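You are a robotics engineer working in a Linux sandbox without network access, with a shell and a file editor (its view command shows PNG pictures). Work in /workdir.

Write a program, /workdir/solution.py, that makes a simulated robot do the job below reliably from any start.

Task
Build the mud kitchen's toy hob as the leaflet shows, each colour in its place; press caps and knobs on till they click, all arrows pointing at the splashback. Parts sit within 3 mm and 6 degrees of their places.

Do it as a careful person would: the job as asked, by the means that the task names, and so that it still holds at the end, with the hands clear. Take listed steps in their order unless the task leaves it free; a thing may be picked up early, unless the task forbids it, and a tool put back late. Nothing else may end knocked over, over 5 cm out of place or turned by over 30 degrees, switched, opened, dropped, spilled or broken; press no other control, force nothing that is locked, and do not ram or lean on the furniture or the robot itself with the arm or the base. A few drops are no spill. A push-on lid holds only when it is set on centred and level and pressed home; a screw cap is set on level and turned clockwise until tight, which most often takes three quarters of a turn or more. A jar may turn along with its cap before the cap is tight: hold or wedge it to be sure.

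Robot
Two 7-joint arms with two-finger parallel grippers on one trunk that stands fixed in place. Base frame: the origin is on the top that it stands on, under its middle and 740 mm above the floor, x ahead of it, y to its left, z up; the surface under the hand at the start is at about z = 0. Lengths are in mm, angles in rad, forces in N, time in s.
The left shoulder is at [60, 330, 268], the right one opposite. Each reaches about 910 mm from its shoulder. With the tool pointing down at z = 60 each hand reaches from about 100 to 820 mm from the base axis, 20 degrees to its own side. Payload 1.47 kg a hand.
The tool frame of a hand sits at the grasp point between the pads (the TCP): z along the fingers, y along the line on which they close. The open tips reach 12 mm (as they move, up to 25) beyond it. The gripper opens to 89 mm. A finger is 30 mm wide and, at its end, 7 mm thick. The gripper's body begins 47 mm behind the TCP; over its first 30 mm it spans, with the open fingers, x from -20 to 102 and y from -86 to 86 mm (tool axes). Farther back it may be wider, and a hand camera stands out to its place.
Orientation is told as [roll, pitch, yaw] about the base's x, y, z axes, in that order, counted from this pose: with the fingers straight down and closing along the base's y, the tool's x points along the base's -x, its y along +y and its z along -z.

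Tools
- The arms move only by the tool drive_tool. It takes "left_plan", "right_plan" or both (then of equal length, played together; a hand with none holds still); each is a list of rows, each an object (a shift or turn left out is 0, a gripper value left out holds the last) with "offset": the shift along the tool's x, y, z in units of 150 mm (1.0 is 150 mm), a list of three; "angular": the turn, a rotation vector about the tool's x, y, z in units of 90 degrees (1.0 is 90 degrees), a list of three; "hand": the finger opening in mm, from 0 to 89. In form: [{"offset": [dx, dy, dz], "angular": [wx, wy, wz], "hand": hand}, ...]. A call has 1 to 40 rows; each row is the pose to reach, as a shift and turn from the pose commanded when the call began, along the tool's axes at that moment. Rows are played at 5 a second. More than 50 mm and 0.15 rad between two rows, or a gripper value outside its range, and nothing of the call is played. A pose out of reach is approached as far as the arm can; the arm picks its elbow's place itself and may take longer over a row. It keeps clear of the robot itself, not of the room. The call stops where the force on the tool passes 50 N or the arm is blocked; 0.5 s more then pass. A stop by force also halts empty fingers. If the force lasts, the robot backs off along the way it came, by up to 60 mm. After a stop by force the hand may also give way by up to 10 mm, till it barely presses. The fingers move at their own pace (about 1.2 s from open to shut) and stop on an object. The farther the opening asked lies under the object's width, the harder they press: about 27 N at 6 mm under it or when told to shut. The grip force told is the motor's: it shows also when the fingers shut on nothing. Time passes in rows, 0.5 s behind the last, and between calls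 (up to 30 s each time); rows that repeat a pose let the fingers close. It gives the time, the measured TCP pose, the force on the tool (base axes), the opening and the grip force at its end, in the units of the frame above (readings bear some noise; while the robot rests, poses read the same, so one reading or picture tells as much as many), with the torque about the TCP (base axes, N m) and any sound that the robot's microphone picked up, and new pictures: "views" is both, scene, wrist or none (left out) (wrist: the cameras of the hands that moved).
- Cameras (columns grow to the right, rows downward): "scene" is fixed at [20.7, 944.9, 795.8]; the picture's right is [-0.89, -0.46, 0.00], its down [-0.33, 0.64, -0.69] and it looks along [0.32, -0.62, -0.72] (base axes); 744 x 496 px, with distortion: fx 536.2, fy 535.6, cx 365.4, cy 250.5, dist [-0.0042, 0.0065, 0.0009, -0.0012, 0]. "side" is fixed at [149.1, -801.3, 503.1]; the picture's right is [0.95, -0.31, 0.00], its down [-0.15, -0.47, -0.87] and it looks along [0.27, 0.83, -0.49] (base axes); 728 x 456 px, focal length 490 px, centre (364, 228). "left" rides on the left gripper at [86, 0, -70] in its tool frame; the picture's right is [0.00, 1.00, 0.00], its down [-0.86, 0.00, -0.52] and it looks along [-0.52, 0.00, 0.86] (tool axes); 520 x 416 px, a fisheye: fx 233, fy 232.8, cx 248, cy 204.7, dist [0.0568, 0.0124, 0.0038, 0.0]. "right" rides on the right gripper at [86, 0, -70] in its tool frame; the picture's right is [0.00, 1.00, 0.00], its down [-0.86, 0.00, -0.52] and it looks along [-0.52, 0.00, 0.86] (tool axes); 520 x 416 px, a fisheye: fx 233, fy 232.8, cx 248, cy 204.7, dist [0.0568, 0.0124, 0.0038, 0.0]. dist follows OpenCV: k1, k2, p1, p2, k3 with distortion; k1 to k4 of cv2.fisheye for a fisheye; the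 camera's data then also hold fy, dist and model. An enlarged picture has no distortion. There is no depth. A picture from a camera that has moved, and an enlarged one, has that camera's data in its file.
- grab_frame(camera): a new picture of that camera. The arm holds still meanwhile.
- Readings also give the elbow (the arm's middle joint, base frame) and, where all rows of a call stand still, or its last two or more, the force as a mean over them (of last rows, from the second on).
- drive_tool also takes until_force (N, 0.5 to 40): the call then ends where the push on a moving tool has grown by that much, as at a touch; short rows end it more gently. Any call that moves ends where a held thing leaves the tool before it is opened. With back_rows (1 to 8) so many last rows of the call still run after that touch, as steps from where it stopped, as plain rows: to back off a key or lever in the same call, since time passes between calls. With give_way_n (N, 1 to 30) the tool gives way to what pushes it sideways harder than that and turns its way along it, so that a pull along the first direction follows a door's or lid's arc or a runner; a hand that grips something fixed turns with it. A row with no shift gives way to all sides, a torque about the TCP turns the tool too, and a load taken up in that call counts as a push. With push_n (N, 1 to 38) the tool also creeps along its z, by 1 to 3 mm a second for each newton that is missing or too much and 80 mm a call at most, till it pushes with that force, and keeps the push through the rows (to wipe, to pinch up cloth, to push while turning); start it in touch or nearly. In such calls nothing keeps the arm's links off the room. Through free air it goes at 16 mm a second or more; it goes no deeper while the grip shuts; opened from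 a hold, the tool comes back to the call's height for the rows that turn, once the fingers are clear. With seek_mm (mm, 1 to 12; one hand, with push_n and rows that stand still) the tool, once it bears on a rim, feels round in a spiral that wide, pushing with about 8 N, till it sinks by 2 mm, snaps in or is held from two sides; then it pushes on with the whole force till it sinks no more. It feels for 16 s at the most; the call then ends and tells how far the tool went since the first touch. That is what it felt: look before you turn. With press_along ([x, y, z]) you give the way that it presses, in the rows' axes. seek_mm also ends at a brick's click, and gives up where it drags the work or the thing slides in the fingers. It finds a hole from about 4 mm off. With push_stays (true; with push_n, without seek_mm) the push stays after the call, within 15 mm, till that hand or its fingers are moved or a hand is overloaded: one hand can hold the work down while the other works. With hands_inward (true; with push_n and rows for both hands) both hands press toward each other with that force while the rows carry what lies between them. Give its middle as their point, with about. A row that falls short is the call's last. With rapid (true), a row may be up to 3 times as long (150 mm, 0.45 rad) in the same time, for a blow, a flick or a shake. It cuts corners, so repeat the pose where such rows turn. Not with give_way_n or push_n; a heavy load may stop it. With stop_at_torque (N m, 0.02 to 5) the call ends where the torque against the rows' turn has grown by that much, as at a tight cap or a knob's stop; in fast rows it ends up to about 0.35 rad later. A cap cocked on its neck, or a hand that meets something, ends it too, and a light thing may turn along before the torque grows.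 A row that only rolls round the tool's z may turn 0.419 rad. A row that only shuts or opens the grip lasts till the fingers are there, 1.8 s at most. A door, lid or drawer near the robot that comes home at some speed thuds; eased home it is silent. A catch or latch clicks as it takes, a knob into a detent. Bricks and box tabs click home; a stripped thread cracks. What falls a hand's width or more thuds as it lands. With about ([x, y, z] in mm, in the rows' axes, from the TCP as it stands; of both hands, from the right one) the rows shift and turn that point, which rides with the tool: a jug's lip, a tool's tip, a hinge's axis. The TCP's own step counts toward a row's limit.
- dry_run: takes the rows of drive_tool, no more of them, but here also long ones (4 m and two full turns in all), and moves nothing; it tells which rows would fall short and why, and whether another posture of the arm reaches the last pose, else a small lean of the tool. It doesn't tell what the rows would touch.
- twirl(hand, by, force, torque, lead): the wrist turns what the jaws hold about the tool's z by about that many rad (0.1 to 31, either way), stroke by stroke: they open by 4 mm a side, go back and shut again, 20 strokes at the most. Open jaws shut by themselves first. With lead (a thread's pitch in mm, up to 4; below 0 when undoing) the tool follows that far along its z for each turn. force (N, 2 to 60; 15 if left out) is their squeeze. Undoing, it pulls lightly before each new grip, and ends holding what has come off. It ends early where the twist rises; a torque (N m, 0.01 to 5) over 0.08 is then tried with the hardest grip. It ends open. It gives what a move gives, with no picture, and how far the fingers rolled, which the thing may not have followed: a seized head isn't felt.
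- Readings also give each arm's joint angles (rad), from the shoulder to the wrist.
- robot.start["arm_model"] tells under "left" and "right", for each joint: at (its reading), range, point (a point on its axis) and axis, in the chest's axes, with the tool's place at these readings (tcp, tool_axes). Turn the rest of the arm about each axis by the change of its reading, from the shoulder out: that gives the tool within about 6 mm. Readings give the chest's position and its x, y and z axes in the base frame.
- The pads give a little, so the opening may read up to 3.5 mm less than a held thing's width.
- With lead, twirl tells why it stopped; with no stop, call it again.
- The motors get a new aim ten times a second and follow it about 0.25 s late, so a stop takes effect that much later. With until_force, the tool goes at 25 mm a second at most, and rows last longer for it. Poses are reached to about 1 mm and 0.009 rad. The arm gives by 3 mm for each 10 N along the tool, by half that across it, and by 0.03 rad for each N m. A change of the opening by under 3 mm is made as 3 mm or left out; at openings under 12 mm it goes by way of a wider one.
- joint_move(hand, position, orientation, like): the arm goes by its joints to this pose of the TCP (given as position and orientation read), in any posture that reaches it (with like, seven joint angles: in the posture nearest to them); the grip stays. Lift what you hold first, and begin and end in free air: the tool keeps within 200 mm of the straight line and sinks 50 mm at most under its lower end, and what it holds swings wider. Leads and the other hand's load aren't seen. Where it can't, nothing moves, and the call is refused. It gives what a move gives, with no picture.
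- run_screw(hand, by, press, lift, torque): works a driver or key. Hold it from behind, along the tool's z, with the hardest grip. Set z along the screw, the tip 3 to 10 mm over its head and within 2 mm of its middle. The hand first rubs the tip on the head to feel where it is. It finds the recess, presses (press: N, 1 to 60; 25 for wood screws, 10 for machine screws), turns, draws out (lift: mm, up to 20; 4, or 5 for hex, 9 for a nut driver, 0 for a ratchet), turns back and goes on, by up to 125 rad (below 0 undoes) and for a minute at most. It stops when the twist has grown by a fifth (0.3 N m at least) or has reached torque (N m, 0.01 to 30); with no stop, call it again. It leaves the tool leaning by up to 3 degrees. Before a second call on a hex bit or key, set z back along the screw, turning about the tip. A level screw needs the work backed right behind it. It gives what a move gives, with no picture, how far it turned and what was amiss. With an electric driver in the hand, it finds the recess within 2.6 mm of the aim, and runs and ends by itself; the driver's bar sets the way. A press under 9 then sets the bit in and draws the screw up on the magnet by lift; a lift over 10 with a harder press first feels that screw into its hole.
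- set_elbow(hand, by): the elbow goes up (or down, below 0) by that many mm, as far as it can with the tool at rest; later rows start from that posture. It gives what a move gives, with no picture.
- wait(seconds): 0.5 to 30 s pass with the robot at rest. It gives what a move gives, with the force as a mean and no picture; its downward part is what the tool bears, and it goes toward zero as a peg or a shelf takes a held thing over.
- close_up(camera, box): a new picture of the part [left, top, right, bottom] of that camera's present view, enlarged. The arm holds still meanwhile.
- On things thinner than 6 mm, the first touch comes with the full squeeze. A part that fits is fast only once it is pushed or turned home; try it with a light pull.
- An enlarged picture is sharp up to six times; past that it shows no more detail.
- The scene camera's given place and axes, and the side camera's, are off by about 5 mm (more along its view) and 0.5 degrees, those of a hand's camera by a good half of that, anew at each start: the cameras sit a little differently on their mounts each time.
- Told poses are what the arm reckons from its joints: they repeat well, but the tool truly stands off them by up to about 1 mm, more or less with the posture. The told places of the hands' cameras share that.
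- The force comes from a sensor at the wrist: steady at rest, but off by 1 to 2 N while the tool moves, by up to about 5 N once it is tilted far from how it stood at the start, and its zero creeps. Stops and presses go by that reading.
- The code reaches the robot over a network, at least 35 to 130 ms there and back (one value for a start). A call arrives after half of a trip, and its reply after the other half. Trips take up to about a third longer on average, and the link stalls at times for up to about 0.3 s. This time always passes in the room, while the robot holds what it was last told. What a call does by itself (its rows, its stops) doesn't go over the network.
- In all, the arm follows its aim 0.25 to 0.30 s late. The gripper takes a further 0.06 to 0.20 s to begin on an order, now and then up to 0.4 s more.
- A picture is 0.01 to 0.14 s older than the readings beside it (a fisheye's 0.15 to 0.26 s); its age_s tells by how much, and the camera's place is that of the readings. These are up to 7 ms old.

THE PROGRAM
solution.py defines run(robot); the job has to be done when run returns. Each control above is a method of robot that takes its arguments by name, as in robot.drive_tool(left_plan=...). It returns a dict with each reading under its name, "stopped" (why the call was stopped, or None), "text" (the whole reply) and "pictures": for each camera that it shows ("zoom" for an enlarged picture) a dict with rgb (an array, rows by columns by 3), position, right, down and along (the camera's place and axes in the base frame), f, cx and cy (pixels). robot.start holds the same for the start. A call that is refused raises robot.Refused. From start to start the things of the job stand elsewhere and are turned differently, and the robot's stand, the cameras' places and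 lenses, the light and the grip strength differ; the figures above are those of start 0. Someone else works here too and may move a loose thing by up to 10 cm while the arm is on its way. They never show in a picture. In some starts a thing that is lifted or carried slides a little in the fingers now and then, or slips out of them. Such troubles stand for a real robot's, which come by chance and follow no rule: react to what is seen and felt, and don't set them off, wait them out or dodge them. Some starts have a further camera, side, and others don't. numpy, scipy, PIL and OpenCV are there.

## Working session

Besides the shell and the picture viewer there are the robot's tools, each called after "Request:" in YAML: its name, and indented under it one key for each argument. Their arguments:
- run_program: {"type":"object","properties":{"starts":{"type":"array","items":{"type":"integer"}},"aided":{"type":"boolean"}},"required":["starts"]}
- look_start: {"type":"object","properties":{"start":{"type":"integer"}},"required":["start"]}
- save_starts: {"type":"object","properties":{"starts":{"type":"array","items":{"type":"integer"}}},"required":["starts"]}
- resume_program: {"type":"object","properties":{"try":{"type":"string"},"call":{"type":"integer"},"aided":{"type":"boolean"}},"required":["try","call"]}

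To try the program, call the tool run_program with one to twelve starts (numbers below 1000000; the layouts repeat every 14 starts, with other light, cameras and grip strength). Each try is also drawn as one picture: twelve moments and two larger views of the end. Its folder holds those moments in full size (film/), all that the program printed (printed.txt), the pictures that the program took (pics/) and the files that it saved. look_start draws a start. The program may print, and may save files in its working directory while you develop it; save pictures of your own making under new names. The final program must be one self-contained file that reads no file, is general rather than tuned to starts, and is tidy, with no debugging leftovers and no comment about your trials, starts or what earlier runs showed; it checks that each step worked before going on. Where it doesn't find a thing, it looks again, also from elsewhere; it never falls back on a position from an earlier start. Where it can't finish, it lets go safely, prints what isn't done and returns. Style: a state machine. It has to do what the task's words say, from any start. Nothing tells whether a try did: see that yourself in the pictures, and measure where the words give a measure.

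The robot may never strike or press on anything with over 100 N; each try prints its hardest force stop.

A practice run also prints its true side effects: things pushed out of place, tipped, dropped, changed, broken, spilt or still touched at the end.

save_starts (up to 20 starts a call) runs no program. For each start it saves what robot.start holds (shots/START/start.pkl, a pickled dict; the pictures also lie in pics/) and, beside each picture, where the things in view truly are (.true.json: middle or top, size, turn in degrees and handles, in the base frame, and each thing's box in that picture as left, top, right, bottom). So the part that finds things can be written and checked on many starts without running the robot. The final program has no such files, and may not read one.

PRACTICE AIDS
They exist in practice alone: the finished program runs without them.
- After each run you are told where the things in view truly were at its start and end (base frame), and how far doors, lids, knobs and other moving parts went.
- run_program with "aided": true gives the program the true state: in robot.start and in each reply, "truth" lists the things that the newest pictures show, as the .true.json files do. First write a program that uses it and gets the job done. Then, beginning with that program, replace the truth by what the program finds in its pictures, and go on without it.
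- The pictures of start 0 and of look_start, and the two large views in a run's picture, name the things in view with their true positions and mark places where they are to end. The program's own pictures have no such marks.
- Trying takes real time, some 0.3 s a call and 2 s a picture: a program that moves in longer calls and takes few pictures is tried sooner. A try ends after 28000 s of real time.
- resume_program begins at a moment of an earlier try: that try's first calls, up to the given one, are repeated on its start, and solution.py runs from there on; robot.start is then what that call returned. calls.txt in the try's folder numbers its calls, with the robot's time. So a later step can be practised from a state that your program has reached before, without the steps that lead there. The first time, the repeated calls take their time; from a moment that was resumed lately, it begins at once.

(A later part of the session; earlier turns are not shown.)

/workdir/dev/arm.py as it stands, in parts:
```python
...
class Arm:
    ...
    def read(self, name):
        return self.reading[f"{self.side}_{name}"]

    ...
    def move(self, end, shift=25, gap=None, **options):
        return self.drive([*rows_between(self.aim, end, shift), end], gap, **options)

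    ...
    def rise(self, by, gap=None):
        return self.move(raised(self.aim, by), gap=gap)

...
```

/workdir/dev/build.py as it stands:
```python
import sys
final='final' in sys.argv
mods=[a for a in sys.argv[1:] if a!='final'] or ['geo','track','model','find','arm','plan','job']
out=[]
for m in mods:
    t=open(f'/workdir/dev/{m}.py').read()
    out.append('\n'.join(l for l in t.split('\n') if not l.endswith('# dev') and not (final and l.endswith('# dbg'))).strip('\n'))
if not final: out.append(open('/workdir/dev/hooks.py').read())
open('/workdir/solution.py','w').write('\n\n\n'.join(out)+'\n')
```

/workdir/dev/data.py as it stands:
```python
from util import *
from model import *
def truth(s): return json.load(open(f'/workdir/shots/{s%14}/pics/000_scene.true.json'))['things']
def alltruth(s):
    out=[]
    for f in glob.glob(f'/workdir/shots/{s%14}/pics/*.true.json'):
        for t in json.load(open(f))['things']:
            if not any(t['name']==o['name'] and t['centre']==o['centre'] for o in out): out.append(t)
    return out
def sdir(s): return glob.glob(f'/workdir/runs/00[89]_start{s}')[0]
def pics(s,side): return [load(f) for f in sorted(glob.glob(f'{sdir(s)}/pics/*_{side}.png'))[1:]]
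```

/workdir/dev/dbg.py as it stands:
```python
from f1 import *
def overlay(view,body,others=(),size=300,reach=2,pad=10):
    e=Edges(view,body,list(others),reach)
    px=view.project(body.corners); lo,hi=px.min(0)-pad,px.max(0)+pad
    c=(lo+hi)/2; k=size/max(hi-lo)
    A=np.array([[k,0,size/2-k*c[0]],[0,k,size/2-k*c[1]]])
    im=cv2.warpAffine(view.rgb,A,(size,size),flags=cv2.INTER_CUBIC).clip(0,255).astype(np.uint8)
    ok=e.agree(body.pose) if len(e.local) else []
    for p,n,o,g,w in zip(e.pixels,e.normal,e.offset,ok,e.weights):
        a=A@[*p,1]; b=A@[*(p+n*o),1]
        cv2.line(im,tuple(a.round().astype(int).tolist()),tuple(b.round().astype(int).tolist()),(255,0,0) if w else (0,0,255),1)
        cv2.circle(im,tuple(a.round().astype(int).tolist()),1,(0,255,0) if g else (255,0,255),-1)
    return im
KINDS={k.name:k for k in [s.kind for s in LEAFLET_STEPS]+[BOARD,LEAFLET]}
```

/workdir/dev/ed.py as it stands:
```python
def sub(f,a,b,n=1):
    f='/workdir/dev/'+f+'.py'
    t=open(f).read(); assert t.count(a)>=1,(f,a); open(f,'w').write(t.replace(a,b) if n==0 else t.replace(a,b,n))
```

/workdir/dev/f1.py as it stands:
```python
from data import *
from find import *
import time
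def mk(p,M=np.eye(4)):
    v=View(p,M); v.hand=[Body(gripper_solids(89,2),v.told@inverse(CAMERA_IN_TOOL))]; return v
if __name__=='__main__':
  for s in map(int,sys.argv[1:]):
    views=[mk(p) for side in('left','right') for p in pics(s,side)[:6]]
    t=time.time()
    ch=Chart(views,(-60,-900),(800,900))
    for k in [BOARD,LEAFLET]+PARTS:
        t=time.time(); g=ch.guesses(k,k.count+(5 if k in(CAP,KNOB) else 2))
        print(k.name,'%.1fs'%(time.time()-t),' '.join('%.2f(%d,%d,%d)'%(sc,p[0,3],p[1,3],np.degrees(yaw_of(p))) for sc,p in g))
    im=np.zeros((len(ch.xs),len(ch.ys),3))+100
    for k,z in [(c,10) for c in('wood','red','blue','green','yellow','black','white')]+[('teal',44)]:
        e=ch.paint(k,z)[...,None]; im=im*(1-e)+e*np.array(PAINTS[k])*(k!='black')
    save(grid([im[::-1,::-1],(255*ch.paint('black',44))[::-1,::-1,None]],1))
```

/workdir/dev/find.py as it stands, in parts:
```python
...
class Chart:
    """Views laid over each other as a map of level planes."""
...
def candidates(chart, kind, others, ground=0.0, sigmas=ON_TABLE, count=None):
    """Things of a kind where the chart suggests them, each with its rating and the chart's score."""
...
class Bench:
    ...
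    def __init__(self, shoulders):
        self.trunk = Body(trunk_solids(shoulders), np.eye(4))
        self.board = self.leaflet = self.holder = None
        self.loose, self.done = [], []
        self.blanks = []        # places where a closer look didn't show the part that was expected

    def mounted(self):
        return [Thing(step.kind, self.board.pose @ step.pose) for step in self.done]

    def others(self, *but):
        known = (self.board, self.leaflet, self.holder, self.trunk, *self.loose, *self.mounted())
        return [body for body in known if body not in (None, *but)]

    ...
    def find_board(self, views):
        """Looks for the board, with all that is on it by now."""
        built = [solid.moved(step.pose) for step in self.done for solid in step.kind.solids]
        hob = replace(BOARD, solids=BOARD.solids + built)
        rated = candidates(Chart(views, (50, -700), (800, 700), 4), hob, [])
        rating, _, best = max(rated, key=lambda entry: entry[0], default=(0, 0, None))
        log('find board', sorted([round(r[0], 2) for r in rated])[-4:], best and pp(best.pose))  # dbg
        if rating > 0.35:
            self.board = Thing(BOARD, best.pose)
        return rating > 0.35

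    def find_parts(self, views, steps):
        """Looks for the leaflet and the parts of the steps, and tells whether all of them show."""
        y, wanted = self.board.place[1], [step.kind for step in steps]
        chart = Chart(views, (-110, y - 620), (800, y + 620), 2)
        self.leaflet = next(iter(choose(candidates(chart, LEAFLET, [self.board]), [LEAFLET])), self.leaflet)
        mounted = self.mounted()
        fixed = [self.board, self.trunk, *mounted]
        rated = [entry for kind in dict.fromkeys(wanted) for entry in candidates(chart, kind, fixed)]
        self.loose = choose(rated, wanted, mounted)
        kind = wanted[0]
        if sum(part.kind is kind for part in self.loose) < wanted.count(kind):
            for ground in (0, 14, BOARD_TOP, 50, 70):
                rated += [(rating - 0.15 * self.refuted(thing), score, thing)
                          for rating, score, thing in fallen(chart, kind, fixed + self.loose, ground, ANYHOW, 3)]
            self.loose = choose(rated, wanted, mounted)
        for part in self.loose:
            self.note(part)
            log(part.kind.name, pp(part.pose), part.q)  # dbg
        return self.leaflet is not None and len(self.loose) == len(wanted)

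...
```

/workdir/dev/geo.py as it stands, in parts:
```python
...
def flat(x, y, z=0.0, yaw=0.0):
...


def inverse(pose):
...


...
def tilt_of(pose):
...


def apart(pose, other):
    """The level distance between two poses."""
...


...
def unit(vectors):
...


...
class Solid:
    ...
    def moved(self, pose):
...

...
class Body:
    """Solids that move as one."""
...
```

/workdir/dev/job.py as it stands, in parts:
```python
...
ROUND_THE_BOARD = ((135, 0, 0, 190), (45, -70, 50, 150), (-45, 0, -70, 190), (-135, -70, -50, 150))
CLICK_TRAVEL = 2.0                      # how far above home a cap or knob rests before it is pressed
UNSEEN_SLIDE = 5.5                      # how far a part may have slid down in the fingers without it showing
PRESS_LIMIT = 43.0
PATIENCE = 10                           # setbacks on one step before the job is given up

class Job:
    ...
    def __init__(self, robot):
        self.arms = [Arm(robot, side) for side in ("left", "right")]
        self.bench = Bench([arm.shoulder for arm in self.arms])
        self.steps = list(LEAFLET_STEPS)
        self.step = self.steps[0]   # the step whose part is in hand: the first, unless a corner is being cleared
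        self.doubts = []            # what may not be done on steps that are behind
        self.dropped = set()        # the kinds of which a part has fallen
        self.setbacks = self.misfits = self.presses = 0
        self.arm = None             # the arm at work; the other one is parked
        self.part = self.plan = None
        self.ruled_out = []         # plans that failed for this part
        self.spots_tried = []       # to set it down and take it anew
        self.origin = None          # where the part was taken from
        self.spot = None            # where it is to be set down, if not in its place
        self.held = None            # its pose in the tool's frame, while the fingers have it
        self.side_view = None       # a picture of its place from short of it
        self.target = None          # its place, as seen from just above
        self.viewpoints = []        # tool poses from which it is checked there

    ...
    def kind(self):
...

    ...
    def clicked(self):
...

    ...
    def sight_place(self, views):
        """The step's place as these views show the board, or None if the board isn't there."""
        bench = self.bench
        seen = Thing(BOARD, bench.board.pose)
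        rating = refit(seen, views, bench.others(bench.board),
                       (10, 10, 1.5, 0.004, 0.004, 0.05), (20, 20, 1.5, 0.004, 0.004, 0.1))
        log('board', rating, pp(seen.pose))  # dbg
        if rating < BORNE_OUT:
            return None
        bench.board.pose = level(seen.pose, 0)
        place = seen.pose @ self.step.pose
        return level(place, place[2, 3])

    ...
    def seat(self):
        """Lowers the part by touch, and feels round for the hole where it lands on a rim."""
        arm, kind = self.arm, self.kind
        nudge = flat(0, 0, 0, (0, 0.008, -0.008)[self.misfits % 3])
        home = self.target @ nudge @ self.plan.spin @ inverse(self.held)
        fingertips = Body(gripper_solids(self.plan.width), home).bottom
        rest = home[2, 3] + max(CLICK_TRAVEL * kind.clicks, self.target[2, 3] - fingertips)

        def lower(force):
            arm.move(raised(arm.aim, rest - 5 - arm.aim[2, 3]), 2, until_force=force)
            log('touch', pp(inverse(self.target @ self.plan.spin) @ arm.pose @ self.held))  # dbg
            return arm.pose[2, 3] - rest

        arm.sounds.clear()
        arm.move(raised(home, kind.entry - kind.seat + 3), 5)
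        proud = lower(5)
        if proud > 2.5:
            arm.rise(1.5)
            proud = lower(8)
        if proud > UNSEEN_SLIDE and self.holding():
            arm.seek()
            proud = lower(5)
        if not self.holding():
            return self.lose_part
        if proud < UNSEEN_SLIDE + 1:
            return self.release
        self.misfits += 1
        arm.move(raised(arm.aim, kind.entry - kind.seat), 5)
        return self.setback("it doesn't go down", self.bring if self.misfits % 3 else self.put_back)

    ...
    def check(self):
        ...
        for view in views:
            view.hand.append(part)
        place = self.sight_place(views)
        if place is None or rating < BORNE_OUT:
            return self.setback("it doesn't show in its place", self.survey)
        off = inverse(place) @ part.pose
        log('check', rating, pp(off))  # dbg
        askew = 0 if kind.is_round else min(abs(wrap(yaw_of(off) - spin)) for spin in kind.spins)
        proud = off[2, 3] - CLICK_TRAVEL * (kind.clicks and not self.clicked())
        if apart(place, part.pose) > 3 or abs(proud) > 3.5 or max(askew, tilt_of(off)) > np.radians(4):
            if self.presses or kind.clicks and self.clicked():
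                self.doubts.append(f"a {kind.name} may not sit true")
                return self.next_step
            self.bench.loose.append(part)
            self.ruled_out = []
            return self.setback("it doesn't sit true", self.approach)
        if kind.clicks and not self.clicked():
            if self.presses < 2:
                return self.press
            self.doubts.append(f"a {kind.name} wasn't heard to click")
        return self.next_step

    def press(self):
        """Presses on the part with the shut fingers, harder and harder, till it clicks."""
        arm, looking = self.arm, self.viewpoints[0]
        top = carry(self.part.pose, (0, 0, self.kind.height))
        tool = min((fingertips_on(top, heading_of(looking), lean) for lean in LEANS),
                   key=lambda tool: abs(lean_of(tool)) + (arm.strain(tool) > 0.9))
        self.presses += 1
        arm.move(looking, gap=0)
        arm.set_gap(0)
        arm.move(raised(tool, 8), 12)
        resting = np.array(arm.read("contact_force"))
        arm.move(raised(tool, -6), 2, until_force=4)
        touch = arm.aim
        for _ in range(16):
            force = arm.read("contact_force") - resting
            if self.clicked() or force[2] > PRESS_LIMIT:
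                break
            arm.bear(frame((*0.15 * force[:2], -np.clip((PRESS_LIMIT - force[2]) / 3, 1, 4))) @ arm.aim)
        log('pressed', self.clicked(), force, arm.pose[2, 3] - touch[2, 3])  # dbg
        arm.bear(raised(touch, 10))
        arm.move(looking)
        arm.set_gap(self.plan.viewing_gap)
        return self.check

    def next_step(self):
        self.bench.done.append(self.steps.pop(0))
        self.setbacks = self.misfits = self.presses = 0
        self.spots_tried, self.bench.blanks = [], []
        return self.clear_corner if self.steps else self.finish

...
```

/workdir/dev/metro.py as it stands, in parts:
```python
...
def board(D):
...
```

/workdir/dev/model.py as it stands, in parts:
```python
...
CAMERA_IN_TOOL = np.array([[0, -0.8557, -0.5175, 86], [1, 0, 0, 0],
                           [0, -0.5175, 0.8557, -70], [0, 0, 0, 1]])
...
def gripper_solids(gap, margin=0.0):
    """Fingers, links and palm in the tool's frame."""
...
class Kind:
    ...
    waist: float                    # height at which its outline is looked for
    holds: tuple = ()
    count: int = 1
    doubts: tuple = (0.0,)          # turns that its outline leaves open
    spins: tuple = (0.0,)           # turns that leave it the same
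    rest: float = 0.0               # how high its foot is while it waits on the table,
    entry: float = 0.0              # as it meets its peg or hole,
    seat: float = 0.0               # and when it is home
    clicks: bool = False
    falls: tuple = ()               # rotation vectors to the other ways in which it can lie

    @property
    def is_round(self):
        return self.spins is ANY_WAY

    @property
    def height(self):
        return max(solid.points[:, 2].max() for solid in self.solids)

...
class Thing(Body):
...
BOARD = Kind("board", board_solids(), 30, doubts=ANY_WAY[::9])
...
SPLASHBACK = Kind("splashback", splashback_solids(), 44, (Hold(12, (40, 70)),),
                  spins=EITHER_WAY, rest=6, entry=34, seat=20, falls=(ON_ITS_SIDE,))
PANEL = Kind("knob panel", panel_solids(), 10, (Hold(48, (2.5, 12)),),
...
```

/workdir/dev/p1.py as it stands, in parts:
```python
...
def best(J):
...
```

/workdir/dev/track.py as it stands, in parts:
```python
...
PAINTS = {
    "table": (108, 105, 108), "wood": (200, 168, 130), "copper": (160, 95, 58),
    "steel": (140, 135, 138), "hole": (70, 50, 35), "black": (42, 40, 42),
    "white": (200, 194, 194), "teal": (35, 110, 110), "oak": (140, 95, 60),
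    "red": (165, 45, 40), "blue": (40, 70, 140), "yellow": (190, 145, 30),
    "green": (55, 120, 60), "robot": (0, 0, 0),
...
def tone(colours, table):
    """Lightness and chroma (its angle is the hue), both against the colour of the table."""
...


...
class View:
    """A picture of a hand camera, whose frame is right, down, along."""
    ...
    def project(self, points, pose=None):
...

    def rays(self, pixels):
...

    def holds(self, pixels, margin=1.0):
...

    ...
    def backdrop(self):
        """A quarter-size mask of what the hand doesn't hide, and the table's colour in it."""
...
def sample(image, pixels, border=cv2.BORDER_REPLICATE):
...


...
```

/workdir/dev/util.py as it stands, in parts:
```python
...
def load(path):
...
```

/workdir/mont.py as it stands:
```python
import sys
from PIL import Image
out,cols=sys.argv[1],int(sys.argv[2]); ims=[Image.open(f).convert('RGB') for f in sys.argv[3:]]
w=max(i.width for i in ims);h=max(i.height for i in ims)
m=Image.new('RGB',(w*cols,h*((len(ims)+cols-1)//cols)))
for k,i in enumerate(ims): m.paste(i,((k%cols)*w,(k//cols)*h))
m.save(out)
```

```bash
cd /workdir/dev && python3 - <<'E'
from ed import sub
sub('find','''        self.board = self.leaflet = self.holder = None
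''','''        self.board = self.leaflet = self.holder = None
        self.hob = BOARD        # the board with all that is on it by now
''')
sub('find','''    def mounted(self):
        return [Thing(step.kind, self.board.pose @ step.pose) for step in self.done]

''','''    def mount(self, step):
        self.done.append(step)
        self.hob = replace(self.hob, solids=self.hob.solids + [solid.moved(step.pose) for solid in step.kind.solids])
        self.board, self.blanks = Thing(self.hob, self.board.pose), []

''')
sub('find','''self.trunk, *self.loose, *self.mounted())''','''self.trunk, *self.loose)''')
sub('find','''        """Looks for the board, with all that is on it by now."""
        built = [solid.moved(step.pose) for step in self.done for solid in step.kind.solids]
        hob = replace(BOARD, solids=BOARD.solids + built)
        rated = candidates(Chart(views, (50, -700), (800, 700), 4), hob, [])
''','''        rated = candidates(Chart(views, (50, -700), (800, 700), 4), self.hob, [])
''')
sub('find','self.board = Thing(BOARD, best.pose)','self.board = best')
sub('find','mounted = self.mounted()','mounted = [Thing(step.kind, self.board.pose @ step.pose) for step in self.done]')
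sub('job','seen = Thing(BOARD, bench.board.pose)','seen = Thing(bench.hob, bench.board.pose)')
sub('job','''        self.bench.done.append(self.steps.pop(0))
''','''        self.bench.mount(self.steps.pop(0))
''')
sub('job','self.spots_tried, self.bench.blanks = [], []','self.spots_tried = []')
# press
sub('job','PRESS_LIMIT = 43.0\n','PRESS_HOME, PRESS_LIMIT = 12.0, 43.0    # the push that follows a click, and the hardest one to get it\n')
sub('job','if self.clicked() or force[2] > PRESS_LIMIT:','if force[2] > (PRESS_HOME if self.clicked() else PRESS_LIMIT):')
sub('job','''        proud = off[2, 3] - CLICK_TRAVEL * (kind.clicks and not self.clicked())
        if apart(place, part.pose) > 3 or abs(proud) > 3.5 or max(askew, tilt_of(off)) > np.radians(4):
''','''        proud, tilt = off[2, 3], tilt_of(off)
        if kind.clicks and not self.presses:
            proud, tilt = proud - CLICK_TRAVEL, tilt - CLICK_ROCK
        if apart(place, part.pose) > 3 or abs(proud) > 3.5 or max(askew, tilt) > np.radians(4.5):
''')
sub('job','''        if kind.clicks and not self.clicked():
            if self.presses < 2:
                return self.press
            self.doubts''','''        if kind.clicks and self.presses < (1 if self.clicked() else 2):
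            return self.press
        if kind.clicks and not self.clicked():
            self.doubts''')
sub('job','''CLICK_TRAVEL = 2.0                      # how far above home a cap or knob rests before it is pressed
''','''CLICK_TRAVEL, CLICK_ROCK = 2.0, 0.05    # how high and how tilted a cap or knob may rest before it is pressed
''')
# seat
sub('job','''        if proud > 2.5:
            arm.rise(1.5)
            proud = lower(8)
''','''        for shift in kind.shuffles:
            if proud > 2.5:
                arm.move(flat(*shift * self.target[:2, 0], 1.5) @ arm.aim, 2)
                proud = lower(8)
''')
sub('model','''    clicks: bool = False
''','''    clicks: bool = False
    shuffles: tuple = (0.0,)        # shifts along its x between the tries to lower it
''')
sub('model','rest=6, entry=34, seat=20, falls','rest=6, entry=34, seat=20, shuffles=(2, -4), falls')
E
grep -n "mounted" *.py | grep -v "^m[0-9]\|^sab" | cut -c1-150; grep -n KINDS dbg.py data.py | head -3
```

```text
find.py:198:        mounted = [Thing(step.kind, self.board.pose @ step.pose) for step in self.done]
find.py:199:        fixed = [self.board, self.trunk, *mounted]
find.py:201:        self.loose = choose(rated, wanted, mounted)
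find.py:207:            self.loose = choose(rated, wanted, mounted)
dbg.py:14:KINDS={k.name:k for k in [s.kind for s in LEAFLET_STEPS]+[BOARD,LEAFLET]}
```

```bash
cd /workdir && python3 dev/build.py && cd dev && timeout 500 python3 p1.py 10 2>&1 | tail -5 | cut -c1-200
```

```text
10 69s w collar:l24/3.6/117
```

Request:
run_program:
  starts: [284,287,304,305,306,307]

```text
start 284: the program ran to its end; ended at 1395 s after 871 calls; force stops 0; side effects: none; picture: runs/028_start284/film.png
truly, at the start (base frame, mm): toy hob board middle [333.0, -9.0, 33.0], turned -89.0 degrees; red burner ring middle [470.0, -222.0, 7.0], turned -90.0 degrees; blue burner ring middle [361.0, 232.0, 7.0], turned -78.0 degrees; yellow burner ring middle [441.0, 222.0, 7.0], turned -95.0 degrees; green burner ring middle [353.0, -233.0, 7.0], turned -90.0 degrees; black pan support middle [425.0, 340.0, 24.0], turned -87.0 degrees; black pan support middle [400.0, -335.0, 24.0], turned -89.0 degrees; white knob panel middle [256.0, 406.0, 6.0], turned -93.0 degrees; red knob collar middle [161.0, -358.0, 4.0], turned 15.0 degrees; blue knob collar middle [400.0, 513.0, 4.0], turned -78.0 degrees; yellow knob collar middle [102.0, 118.0, 4.0], turned -59.0 degrees; green knob collar middle [412.0, -518.0, 4.0], turned -146.0 degrees; teal splashback middle [335.0, -445.0, 41.0], turned 0.0 degrees; black burner cap middle [229.0, 208.0, 7.0], turned 131.0 degrees; black burner cap middle [149.0, -131.0, 7.0], turned -172.0 degrees; black burner cap middle [281.0, -215.0, 7.0], turned -94.0 degrees
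truly, at the end (base frame, mm): toy hob board middle [326.0, -11.0, 33.0], turned -86.0 degrees; red burner ring middle [289.0, 64.0, 41.0], turned 20.0 degrees; blue burner ring middle [382.0, 71.0, 41.0], turned -81.0 degrees; yellow burner ring middle [393.0, -84.0, 41.0], turned -78.0 degrees; green burner ring middle [301.0, -92.0, 41.0], turned -68.0 degrees; black pan support middle [336.0, 67.0, 49.0], turned -86.0 degrees; black pan support middle [347.0, -88.0, 49.0], turned 94.0 degrees; white knob panel middle [214.0, -19.0, 40.0], turned 94.0 degrees; red knob collar middle [206.0, 89.0, 50.0], turned 37.0 degrees; blue knob collar middle [211.0, 17.0, 50.0], turned -99.0 degrees; yellow knob collar middle [216.0, -55.0, 50.0], turned 21.0 degrees; green knob collar middle [221.0, -127.0, 50.0], turned -106.0 degrees; teal splashback middle [455.0, -3.0, 55.0], turned 94.0 degrees; black burner cap middle [290.0, 65.0, 54.0], turned 87.0 degrees; black burner cap middle [301.0, -91.0, 56.0], turned -129.0 degrees; black burner cap middle [392.0, -84.0, 54.0], turned -128.0 degrees
splashback: it doesn't go down
splashback: it isn't level over its place
splashback: it doesn't go down
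splashback: it isn't level over its place
splashback: it doesn't go down
splashback: it lies otherwise than it was seen
blue collar: it slipped out of the fingers
The hob is built.

start 287: the program ran to its end; ended at 1218 s after 845 calls; force stops 0; side effects: none; picture: runs/028_start287/film.png
truly, at the start (base frame, mm): toy hob board middle [410.0, -259.0, 33.0], turned -87.0 degrees; red burner ring middle [507.0, -489.0, 7.0], turned -91.0 degrees; blue burner ring middle [196.0, -214.0, 7.0], turned 177.0 degrees; yellow burner ring middle [512.0, -32.0, 7.0], turned -95.0 degrees; green burner ring middle [374.0, -485.0, 7.0], turned -75.0 degrees; black pan support middle [445.0, 85.0, 24.0], turned -94.0 degrees; black pan support middle [483.0, -601.0, 24.0], turned -85.0 degrees; white knob panel middle [473.0, 190.0, 6.0], turned 180.0 degrees; red knob collar middle [149.0, -557.0, 4.0], turned 77.0 degrees; blue knob collar middle [281.0, 216.0, 4.0], turned 129.0 degrees; yellow knob collar middle [251.0, 142.0, 4.0], turned 90.0 degrees; green knob collar middle [151.0, -406.0, 4.0], turned -168.0 degrees; teal splashback middle [464.0, -706.0, 41.0], turned -4.0 degrees; black burner cap middle [109.0, -105.0, 7.0], turned 37.0 degrees; black burner cap middle [136.0, -468.0, 7.0], turned 93.0 degrees; black burner cap middle [227.0, -475.0, 7.0], turned -116.0 degrees
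truly, at the end (base frame, mm): toy hob board middle [410.0, -259.0, 33.0], turned -87.0 degrees; red burner ring middle [375.0, -183.0, 41.0], turned 15.0 degrees; blue burner ring middle [467.0, -178.0, 41.0], turned 147.0 degrees; yellow burner ring middle [476.0, -334.0, 41.0], turned -164.0 degrees; green burner ring middle [384.0, -339.0, 41.0], turned -41.0 degrees; black pan support middle [420.0, -181.0, 49.0], turned -87.0 degrees; black pan support middle [429.0, -336.0, 49.0], turned -87.0 degrees; white knob panel middle [298.0, -266.0, 40.0], turned 93.0 degrees; red knob collar middle [291.0, -157.0, 50.0], turned 151.0 degrees; blue knob collar middle [295.0, -230.0, 50.0], turned 51.0 degrees; yellow knob collar middle [299.0, -302.0, 50.0], turned 20.0 degrees; green knob collar middle [303.0, -373.0, 50.0], turned -128.0 degrees; teal splashback middle [539.0, -253.0, 55.0], turned -87.0 degrees; black burner cap middle [375.0, -183.0, 56.0], turned -29.0 degrees; black burner cap middle [383.0, -339.0, 54.0], turned 159.0 degrees; black burner cap middle [475.0, -334.0, 54.0], turned -74.0 degrees
red ring: it slipped out of the fingers
yellow ring: the fingers didn't get round it
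yellow ring: not where it was seen
knob: it slipped out of the fingers
Not done: a cap may not sit true.

start 304: the program ran to its end; ended at 230 s after 160 calls; force stops 0; side effects: none; picture: runs/028_start304/film.png
truly, at the start (base frame, mm): toy hob board middle [385.0, 200.0, 33.0], turned -90.0 degrees; red burner ring middle [531.0, -13.0, 7.0], turned -31.0 degrees; blue burner ring middle [469.0, 402.0, 7.0], turned -84.0 degrees; yellow burner ring middle [559.0, 411.0, 7.0], turned -76.0 degrees; green burner ring middle [414.0, -17.0, 7.0], turned -91.0 degrees; black pan support middle [489.0, 539.0, 24.0], turned -89.0 degrees; black pan support middle [470.0, -126.0, 24.0], turned -89.0 degrees; white knob panel middle [363.0, 656.0, 6.0], turned 3.0 degrees; red knob collar middle [170.0, -202.0, 4.0], turned -131.0 degrees; blue knob collar middle [299.0, 748.0, 4.0], turned 156.0 degrees; yellow knob collar middle [73.0, 233.0, 4.0], turned 178.0 degrees; green knob collar middle [249.0, -86.0, 4.0], turned -108.0 degrees; teal splashback middle [396.0, -234.0, 41.0], turned 0.0 degrees; black burner cap middle [144.0, 414.0, 7.0], turned -76.0 degrees; black burner cap middle [87.0, 75.0, 7.0], turned 130.0 degrees; black burner cap middle [338.0, -17.0, 7.0], turned -69.0 degrees
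truly, at the end (base frame, mm): toy hob board middle [385.0, 200.0, 33.0], turned -90.0 degrees; red burner ring middle [531.0, -13.0, 7.0], turned -31.0 degrees; blue burner ring middle [469.0, 402.0, 7.0], turned -84.0 degrees; yellow burner ring middle [559.0, 411.0, 7.0], turned -76.0 degrees; green burner ring middle [414.0, -17.0, 7.0], turned -91.0 degrees; black pan support middle [489.0, 539.0, 24.0], turned -89.0 degrees; black pan support middle [470.0, -126.0, 24.0], turned -89.0 degrees; white knob panel middle [363.0, 656.0, 6.0], turned 3.0 degrees; red knob collar middle [170.0, -202.0, 4.0], turned -131.0 degrees; blue knob collar middle [299.0, 748.0, 4.0], turned 156.0 degrees; yellow knob collar middle [73.0, 233.0, 4.0], turned 178.0 degrees; green knob collar middle [249.0, -86.0, 4.0], turned -108.0 degrees; teal splashback middle [396.0, -234.0, 41.0], turned 0.0 degrees; black burner cap middle [144.0, 414.0, 7.0], turned -76.0 degrees; black burner cap middle [87.0, 75.0, 7.0], turned 130.0 degrees; black burner cap middle [338.0, -17.0, 7.0], turned -69.0 degrees
red ring: the board doesn't show
red ring: the board doesn't show
Not done: 1 x red ring not on; 1 x blue ring not on; 1 x yellow ring not on; 1 x green ring not on; 4 x cap not on; 2 x pan support not on; 1 x splashback not on; 1 x knob panel not on; 1 x red collar not on; 1 x blue collar not on; 1 x yellow collar not on; 1 x green collar not on; 4 x knob not on.

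start 305: the program ran to its end; ended at 926 s after 681 calls; force stops 0; side effects: none; picture: runs/028_start305/film.png
truly, at the start (base frame, mm): toy hob board middle [399.0, 241.0, 33.0], turned -92.0 degrees; red burner ring middle [522.0, 17.0, 7.0], turned -104.0 degrees; blue burner ring middle [408.0, 477.0, 7.0], turned -87.0 degrees; yellow burner ring middle [583.0, 460.0, 7.0], turned -78.0 degrees; green burner ring middle [424.0, 20.0, 7.0], turned 133.0 degrees; black pan support middle [496.0, 585.0, 24.0], turned -84.0 degrees; black pan support middle [474.0, -100.0, 24.0], turned -91.0 degrees; white knob panel middle [447.0, 715.0, 6.0], turned -175.0 degrees; red knob collar middle [282.0, -310.0, 4.0], turned 126.0 degrees; blue knob collar middle [271.0, 620.0, 4.0], turned -41.0 degrees; yellow knob collar middle [99.0, 579.0, 4.0], turned -135.0 degrees; green knob collar middle [53.0, 100.0, 4.0], turned -144.0 degrees; teal splashback middle [324.0, -204.0, 41.0], turned -10.0 degrees; black burner cap middle [168.0, 409.0, 7.0], turned -93.0 degrees; black burner cap middle [149.0, 129.0, 7.0], turned 47.0 degrees; black burner cap middle [332.0, 40.0, 7.0], turned -96.0 degrees
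truly, at the end (base frame, mm): toy hob board middle [400.0, 241.0, 33.0], turned -92.0 degrees; red burner ring middle [371.0, 319.0, 41.0], turned -40.0 degrees; blue burner ring middle [463.0, 317.0, 41.0], turned -145.0 degrees; yellow burner ring middle [459.0, 161.0, 41.0], turned -109.0 degrees; green burner ring middle [367.0, 163.0, 41.0], turned 163.0 degrees; black pan support middle [418.0, 318.0, 49.0], turned 88.0 degrees; black pan support middle [413.0, 162.0, 49.0], turned -92.0 degrees; white knob panel middle [287.0, 243.0, 40.0], turned 88.0 degrees; red knob collar middle [291.0, 352.0, 50.0], turned -167.0 degrees; blue knob collar middle [289.0, 280.0, 50.0], turned -93.0 degrees; yellow knob collar middle [286.0, 208.0, 50.0], turned 133.0 degrees; green knob collar middle [284.0, 136.0, 50.0], turned 180.0 degrees; teal splashback middle [529.0, 236.0, 55.0], turned -92.0 degrees; black burner cap middle [371.0, 320.0, 56.0], turned -125.0 degrees; black burner cap middle [367.0, 164.0, 54.0], turned 77.0 degrees; black burner cap middle [459.0, 161.0, 54.0], turned -36.0 degrees
The hob is built.

start 306: the program ran to its end; ended at 1031 s after 702 calls; force stops 0; side effects: none; picture: runs/028_start306/film.png
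truly, at the start (base frame, mm): toy hob board middle [411.0, 162.0, 33.0], turned -93.0 degrees; red burner ring middle [512.0, -69.0, 7.0], turned -119.0 degrees; blue burner ring middle [371.0, 400.0, 7.0], turned -102.0 degrees; yellow burner ring middle [510.0, 375.0, 7.0], turned -90.0 degrees; green burner ring middle [419.0, -67.0, 7.0], turned -70.0 degrees; black pan support middle [557.0, 496.0, 24.0], turned -80.0 degrees; black pan support middle [464.0, -188.0, 24.0], turned -89.0 degrees; white knob panel middle [403.0, 649.0, 6.0], turned -11.0 degrees; red knob collar middle [345.0, -366.0, 4.0], turned 33.0 degrees; blue knob collar middle [156.0, 504.0, 4.0], turned 89.0 degrees; yellow knob collar middle [185.0, 294.0, 4.0], turned -92.0 degrees; green knob collar middle [109.0, -110.0, 4.0], turned -175.0 degrees; teal splashback middle [505.0, -288.0, 41.0], turned 2.0 degrees; black burner cap middle [152.0, 406.0, 7.0], turned 122.0 degrees; black burner cap middle [73.0, 79.0, 7.0], turned 145.0 degrees; black burner cap middle [333.0, -71.0, 7.0], turned 142.0 degrees
truly, at the end (base frame, mm): toy hob board middle [412.0, 161.0, 33.0], turned -92.0 degrees; red burner ring middle [385.0, 240.0, 41.0], turned -70.0 degrees; blue burner ring middle [476.0, 236.0, 41.0], turned -121.0 degrees; yellow burner ring middle [470.0, 80.0, 41.0], turned 164.0 degrees; green burner ring middle [378.0, 84.0, 41.0], turned -58.0 degrees; black pan support middle [430.0, 238.0, 49.0], turned 87.0 degrees; black pan support middle [424.0, 83.0, 49.0], turned -92.0 degrees; white knob panel middle [299.0, 166.0, 40.0], turned -93.0 degrees; red knob collar middle [303.0, 274.0, 50.0], turned 33.0 degrees; blue knob collar middle [301.0, 201.0, 50.0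], turned 64.0 degrees; yellow knob collar middle [297.0, 130.0, 50.0], turned -46.0 degrees; green knob collar middle [295.0, 58.0, 50.0], turned 102.0 degrees; teal splashback middle [540.0, 155.0, 55.0], turned 88.0 degrees; black burner cap middle [384.0, 240.0, 54.0], turned 70.0 degrees; black burner cap middle [377.0, 84.0, 54.0], turned 102.0 degrees; black burner cap middle [469.0, 80.0, 54.0], turned 163.0 degrees
The hob is built.

start 307: the program ran to its end; ended at 1590 s after 1019 calls; force stops 0; side effects: none; picture: runs/028_start307/film.png
truly, at the start (base frame, mm): toy hob board middle [385.0, 250.0, 33.0], turned -90.0 degrees; red burner ring middle [507.0, 14.0, 7.0], turned -58.0 degrees; blue burner ring middle [377.0, 740.0, 7.0], turned 85.0 degrees; yellow burner ring middle [577.0, 575.0, 7.0], turned 84.0 degrees; green burner ring middle [410.0, 3.0, 7.0], turned -95.0 degrees; black pan support middle [435.0, 569.0, 24.0], turned -89.0 degrees; black pan support middle [439.0, -111.0, 24.0], turned -86.0 degrees; white knob panel middle [181.0, 742.0, 6.0], turned 0.0 degrees; red knob collar middle [95.0, -176.0, 4.0], turned -178.0 degrees; blue knob collar middle [44.0, 516.0, 4.0], turned 154.0 degrees; yellow knob collar middle [158.0, 518.0, 4.0], turned 146.0 degrees; green knob collar middle [176.0, 82.0, 4.0], turned -12.0 degrees; teal splashback middle [469.0, -222.0, 41.0], turned 9.0 degrees; black burner cap middle [172.0, 286.0, 7.0], turned -171.0 degrees; black burner cap middle [111.0, -18.0, 7.0], turned -89.0 degrees; black burner cap middle [308.0, 33.0, 7.0], turned -86.0 degrees
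truly, at the end (base frame, mm): toy hob board middle [383.0, 251.0, 33.0], turned -90.0 degrees; red burner ring middle [353.0, 329.0, 41.0], turned 5.0 degrees; blue burner ring middle [445.0, 329.0, 41.0], turned 67.0 degrees; yellow burner ring middle [444.0, 172.0, 41.0], turned 54.0 degrees; green burner ring middle [353.0, 173.0, 41.0], turned -62.0 degrees; black pan support middle [399.0, 329.0, 49.0], turned 90.0 degrees; black pan support middle [399.0, 173.0, 49.0], turned -91.0 degrees; white knob panel middle [271.0, 251.0, 40.0], turned -90.0 degrees; red knob collar middle [271.0, 359.0, 50.0], turned 137.0 degrees; blue knob collar middle [271.0, 287.0, 50.0], turned 35.0 degrees; yellow knob collar middle [271.0, 215.0, 50.0], turned -15.0 degrees; green knob collar middle [271.0, 144.0, 50.0], turned 57.0 degrees; teal splashback middle [513.0, 250.0, 55.0], turned -90.0 degrees; black burner cap middle [353.0, 329.0, 54.0], turned -116.0 degrees; black burner cap middle [352.0, 173.0, 54.0], turned -77.0 degrees; black burner cap middle [444.0, 173.0, 54.0], turned -56.0 degrees
pan support: it slipped out of the fingers
pan support: it doesn't show in the fingers
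pan support: not where it was seen
pan support: it slipped out of the fingers
blue collar: it slipped out of the fingers
yellow collar: it slipped out of the fingers
yellow collar: it slipped out of the fingers
The hob is built.
```

```bash
cd /workdir && ./sum.sh 028 | cut -c1-170
```

```text
028_start284 t1395/1938 min ratings {'look': 0.85, 'board': 0.59, 'in': 0.73, 'check': 0.79} press T16 T17 T15 T19 T18 T16 T16 T18
  124:blue ring slid 0.97 (-0.4 -0.2 3.5|0.1 0.3 -0.0)
  505:pan support slid 0.96 (-0.5 -0.1 -3.9|-0.1 -0.0 0.0)
  554:splashback seek [-4.2, -3.5, -0.4]
  558:splashback: it doesn't go down
  565:splashback slid 0.93 (-0.0 -0.1 -0.1|0.0 3.1 0.1)
  567:splashback: it isn't level over its place
  586:splashback seek [-3.1, 0.2, -1.7]
  590:splashback: it doesn't go down
  597:splashback slid 0.94 (-0.7 -0.2 -2.4|0.0 4.1 0.0)
  599:splashback: it isn't level over its place
  618:splashback seek [-0.6, 3.2, -7.4]
  622:splashback: it doesn't go down
  637:splashback: it lies otherwise than it was seen
  777:blue collar: it slipped out of the fingers
  1043:knob seek [-0.3, 0.2, -7.4]
  1129:knob seek [-1.0, -0.9, -8.5]
028_start287 t1218/1577 min ratings {'look': 0.0, 'board': 0.57, 'in': 0.82, 'check': 0.79} press T19 T15 T15 T17 T17 T19 T18 T19
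  83:red ring: it slipped out of the fingers
  222:yellow ring: the fingers didn't get round it
  230:yellow ring: not where it was seen
  399:cap check 0.86 (-0.7 0.1 1.3|-4.5 3.1 -60.0)
  545:cap check 0.82 (0.3 0.2 2.3|0.1 -1.4 59.9)
  622:pan support slid 0.94 (-0.4 -0.4 -3.7|-0.1 0.2 -0.1)
  933:knob: it slipped out of the fingers
028_start304 t230/267 min ratings {} press
  55:: the board doesn't show
  107:: the board doesn't show
028_start305 t926/1377 min ratings {'look': 0.88, 'board': 0.59, 'in': 0.72, 'check': 0.81} press T21 T15 T14 T17 T18 T17 T19 T16
  158:yellow ring slid 0.72 (-0.5 -1.2 -3.7|0.3 -0.2 0.0)
  340:cap slid 0.86 (-1.2 -0.6 -3.0|0.1 -0.2 0.0)
  873:knob seek [-0.7, 0.5, -7.5]
028_start306 t1030/1475 min ratings {'look': 0.93, 'board': 0.61, 'in': 0.76, 'check': 0.8} press T17 T15 T13 T16 T16 T17 T17 T15
  405:cap check 0.85 (-0.6 0.4 1.5|-1.4 4.9 -40.2)
  776:knob seek [-0.9, -1.1, 0.2]
  946:knob seek [0.4, -2.2, -1.1]
028_start307 t1590/2032 min ratings {'look': 0.14, 'board': 0.6, 'in': 0.15, 'check': 0.73} press T19 T15 T15 T17 T16 T18 T19 T17
  482:pan support: it slipped out of the fingers
  541:pan support slid 0.15 (3.5 -2.7 -0.0|0.2 -0.5 -0.3)
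  542:pan support: it doesn't show in the fingers
  558:pan support: not where it was seen
  618:pan support: it slipped out of the fingers
  681:pan support slid 0.96 (0.0 -0.2 -4.0|-0.2 -0.3 0.1)
  832:blue collar: it slipped out of the fingers
  928:yellow collar: it slipped out of the fingers
  983:yellow collar: it slipped out of the fingers
  1181:knob seek [-2.0, 0.4, -1.1]
  1240:knob seek [-1.5, 2.0, -1.1]
```

```bash
cd /workdir && grep -E "find board|calib|mount" runs/028_start304/log.txt | head -4; ls runs/028_start304/pics/*.png | head -16 | xargs -n1 basename | tr '\n' ' '; P=runs/028_start304/pics; F=($(ls $P/*_left.png | grep -v 000_ )); G=($(ls $P/*_right.png | grep -v 000_)); python3 mont.py /tmp/a.png 3 ${F[3]} ${F[4]} ${G[5]}
```

```text
find board [0.04, 0.05, 0.06, 0.09] (488.7 -596.2 0.0|0.0 0.0 -90.1)
find board [0.05, 0.05, 0.05, 0.07] (625.7 -574.5 0.0|0.0 0.0 90.1)
find board [0.04, 0.04, 0.05, 0.07] (625.7 -574.5 0.0|0.0 0.0 90.0)
find board [0.04, 0.05, 0.07, 0.11] (481.6 -596.3 0.0|0.0 0.0 -90.1)
000_left.png 000_right.png 000_scene.png 000_side.png 009_left.png 011_left.png 014_left.png 016_left.png 018_left.png 020_left.png 026_right.png 029_right.png 031_right.png 033_right.png 036_right.png 038_right.png 
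```

View /tmp/a.png

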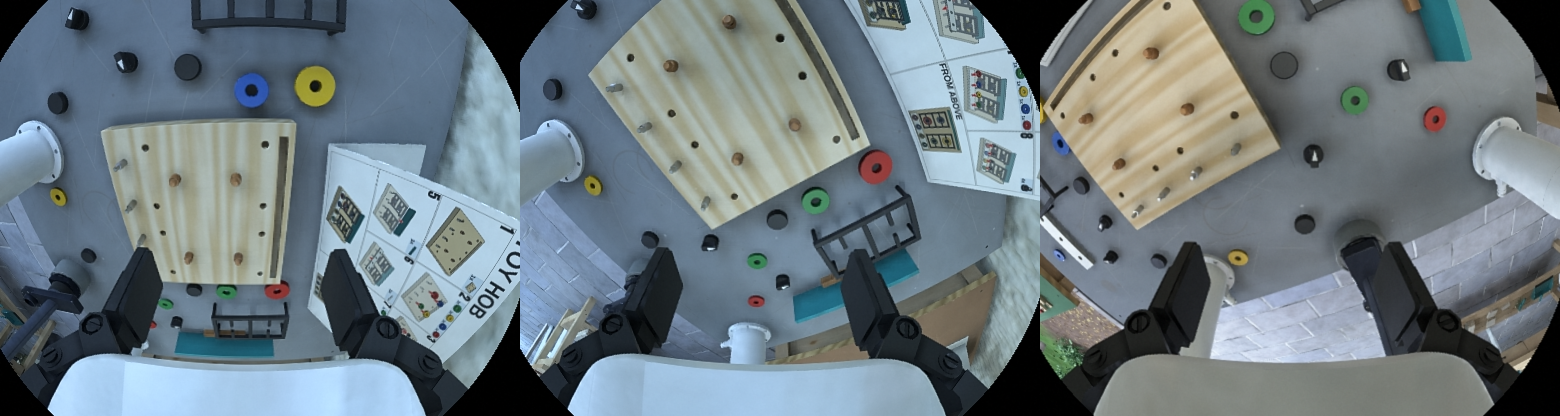

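```bash
cd /workdir/dev && cat > /tmp/q.py <<'E'
import sys; sys.path.insert(0,'/workdir/dev')
from rep import *
np.set_printoptions(precision=2,suppress=True)
def mk(f):
    p=load(f); v=View(p); tool=v.told@inverse(CAMERA_IN_TOOL); v.hand=[Body(gripper_solids(89,1.5),tool)]; return v
def cols(v):
    pixels=np.stack(np.meshgrid(*(np.arange(1.5,s,4) for s in v.size)),-1); free=v.backdrop[0]>0
    return sample(v.rgb,pixels)[free&(v.rays(pixels)[...,2]<-0.6)]
def truth(v):
    # table near the own column's front
    P=np.array([(x,y,0) for x in range(120,230,8) for y in range(-300,300,8)],float); px=v.project(P); ok=v.holds(px)&(sample(v.backdrop[0],(px[None]-1.5)/4)[0]>0.9)&(unit(v.eye-P)[:,2]>0.6)
    return sample(v.rgb,px[None])[0][ok]
for d in sorted(glob.glob('/workdir/runs/02[78]*'))+sorted(glob.glob('/workdir/runs/019*')):
    for side in ('left','right'):
        fs=sorted(glob.glob(d+f'/pics/*_{side}.png'),key=lambda f:int(os.path.basename(f).split('_')[0]))[:7]; V=[mk(f) for f in fs]
        t=np.median(np.concatenate([truth(v) for v in V[1:]]),0)
        e=lambda c:'%+.2f/%.2f'%(tone(c,t)[0],abs(tone(c,t)[1]))
        print(d[-3:],side[0],t.round(),'c%.2f'%abs(tone(t,(100,100,100))[1]),'start',e(np.median(cols(V[0]),0)),'tour',e(np.median(np.concatenate([cols(v) for v in V[1:]]),0)),'old',max([e(v.backdrop[1]) for v in V[1:]],key=lambda s:s[-4:]))
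E
python3 /tmp/q.py
```

```text
300 l [98. 93. 95.] c0.04 start +0.18/0.04 tour +0.01/0.02 old -0.17/0.23
300 r [112. 109. 112.] c0.02 start +0.17/0.07 tour +0.08/0.05 old +0.12/0.03
302 l [122. 115. 116.] c0.05 start +0.03/0.02 tour +0.02/0.02 old +0.11/0.06
302 r [142. 134. 133.] c0.06 start +0.05/0.03 tour -0.10/0.19 old -0.04/0.04
308 l [124. 118. 119.] c0.04 start +0.02/0.08 tour -0.06/0.04 old +0.02/0.10
308 r [125. 118. 117.] c0.06 start +0.02/0.04 tour +0.00/0.18 old -0.05/0.04
311 l [109. 111. 116.] c0.05 start +0.19/0.10 tour +0.01/0.01 old +0.06/0.03
311 r [120. 114. 116.] c0.05 start -0.10/0.02 tour -0.02/0.14 old -0.06/0.04
284 l [134. 119. 113.] c0.15 start +0.08/0.07 tour -0.00/0.01 old +0.09/0.05
284 r [108. 104. 103.] c0.04 start +0.03/0.13 tour +0.07/0.12 old +0.09/0.02
287 l [108. 100. 100.] c0.07 start +0.19/0.06 tour -0.00/0.02 old -0.19/0.24
287 r [ 93.  97. 103.] c0.08 start +0.17/0.14 tour +0.16/0.12 old +0.25/0.11
304 l [101. 121. 140.] c0.26 start +0.18/0.01 tour +0.08/0.02 old +0.23/0.28
304 r [117. 124. 129.] c0.08 start -0.01/0.04 tour -0.04/0.17 old -0.04/0.05
305 l [131. 134. 148.] c0.11 start +0.02/0.09 tour -0.04/0.04 old +0.05/0.06
305 r [129. 132. 139.] c0.06 start -0.04/0.03 tour -0.07/0.24 old -0.16/0.12
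306 l [129. 123. 126.] c0.04 start +0.17/0.04 tour +0.01/0.02 old +0.19/0.01
306 r [136. 131. 131.] c0.03 start +0.02/0.02 tour -0.10/0.13 old -0.04/0.04
307 l [130. 118. 113.] c0.12 start +0.08/0.05 tour -0.05/0.00 old +0.10/0.07
307 r [150. 145. 146.] c0.03 start +0.04/0.05 tour -0.10/0.22 old -0.02/0.04
282 l [103. 101. 104.] c0.03 start +0.22/0.09 tour +0.05/0.03 old +0.25/0.02
282 r [98. 97. 99.] c0.02 start +0.07/0.06 tour +0.02/0.06 old -0.01/0.04
284 l [134. 119. 113.] c0.15 start +0.08/0.07 tour -0.00/0.01 old +0.09/0.05
284 r [108. 104. 103.] c0.04 start +0.03/0.13 tour +0.07/0.12 old +0.09/0.02
287 l [108. 100. 100.] c0.07 start +0.19/0.06 tour -0.00/0.02 old -0.19/0.24
287 r [90. 93. 99.] c0.08 start +0.21/0.14 tour +0.18/0.13 old +0.15/0.11
289 l [116. 114. 115.] c0.01 start +0.04/0.08 tour -0.07/0.02 old +0.15/0.03
289 r [118. 118. 118.] c0.01 start -0.04/0.07 tour +0.02/0.12 old +0.02/0.05
295 l [99. 99. 99.] c0.01 start +0.08/0.03 tour -0.00/0.02 old -0.11/0.17
295 r [81. 81. 83.] c0.02 start +0.16/0.01 tour +0.19/0.05 old +0.27/0.04
```

```bash
cd /workdir/dev && python3 - <<'E'
t=open('/tmp/q.py').read(); t=t[:t.index('for d in sorted')]
t+='''
def mode(c):
    L,ch=tone(c,PAINTS["table"]); probes=ch[::max(len(ch)//150,1)]
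    votes=np.exp(-(np.abs(probes[:,None]-ch[::7])/0.06)**2).sum(1)*np.exp(-(np.abs(probes)/0.3)**2)
    return np.median(c[np.abs(ch-probes[votes.argmax()])<0.1],0)
for d in sorted(glob.glob('/workdir/runs/02[78]*'))+sorted(glob.glob('/workdir/runs/019*'))[3:]:
    out=d[-3:]
    for side in ('left','right'):
        fs=sorted(glob.glob(d+f'/pics/*_{side}.png'),key=lambda f:int(os.path.basename(f).split('_')[0])); V=[mk(f) for f in fs[:7]]
        t=np.median(np.concatenate([truth(v) for v in V[1:]]),0)
        e=lambda c:'%+.2f/%.2f'%(tone(c,t)[0],abs(tone(c,t)[1]))
        W=[mk(f) for f in fs[7::5]]
        E=[e(mode(cols(v))) for v in W]
        out+='  %s start %s tour %s rest %s %d/%d'%(side[0],e(mode(cols(V[0]))),max([e(mode(cols(v))) for v in V[1:]],key=lambda s:s[-4:]),max(E,key=lambda s:s[-4:]),sum(float(s[-4:])>.15 for s in E),len(E))
    print(out)
'''
open('/tmp/q.py','w').write(t)
E
python3 /tmp/q.py
```

```text
300  l start +0.12/0.01 tour -0.20/0.24 rest +0.24/0.03 0/3  r start +0.19/0.02 tour +0.12/0.03 rest +0.23/0.32 3/25
302  l start -0.00/0.02 tour +0.11/0.06 rest +0.23/0.30 3/23  r start +0.03/0.01 tour -0.04/0.03 rest -0.47/0.04 0/2
308  l start -0.05/0.01 tour -0.16/0.11 rest +0.33/0.29 3/22  r start +0.02/0.00 tour -0.04/0.04 rest -0.44/0.05 0/5
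311  l start +0.03/0.01 tour +0.06/0.03 rest +0.34/0.33 5/23  r start -0.10/0.01 tour -0.06/0.04 rest -0.84/0.04 0/3
284  l start -0.06/0.02 tour -0.03/0.05 rest +0.34/0.29 1/15  r start +0.08/0.01 tour -0.01/0.03 rest -0.86/0.03 0/17
287  l start +0.09/0.02 tour -0.30/0.25 rest -0.06/0.03 0/5  r start +0.20/0.07 tour +0.23/0.10 rest +0.26/0.33 2/31
304  l start +0.46/0.30 tour +0.24/0.28 rest +0.15/0.09 0/6  r start -0.02/0.02 tour -0.05/0.04 rest +0.16/0.03 0/6
305  l start -0.09/0.01 tour +0.03/0.02 rest +0.22/0.34 6/24  r start -0.03/0.02 tour -0.14/0.42 rest -0.02/0.03 0/1
306  l start +0.11/0.01 tour +0.20/0.01 rest +0.24/0.31 3/19  r start +0.02/0.00 tour -0.03/0.04 rest -0.97/0.04 0/7
307  l start -0.02/0.03 tour +0.10/0.08 rest +0.11/0.29 3/32  r start +0.02/0.00 tour -0.04/0.03 rest -0.01/0.03 0/14
289  l start -0.05/0.00 tour +0.16/0.04 rest +0.24/0.30 3/18  r start +0.01/0.01 tour +0.03/0.05 rest +0.04/0.31 1/12
295  l start +0.01/0.01 tour +0.21/0.05 rest -0.08/0.01 0/7  r start +0.18/0.04 tour +0.29/0.04 rest +0.41/0.30 2/19
```

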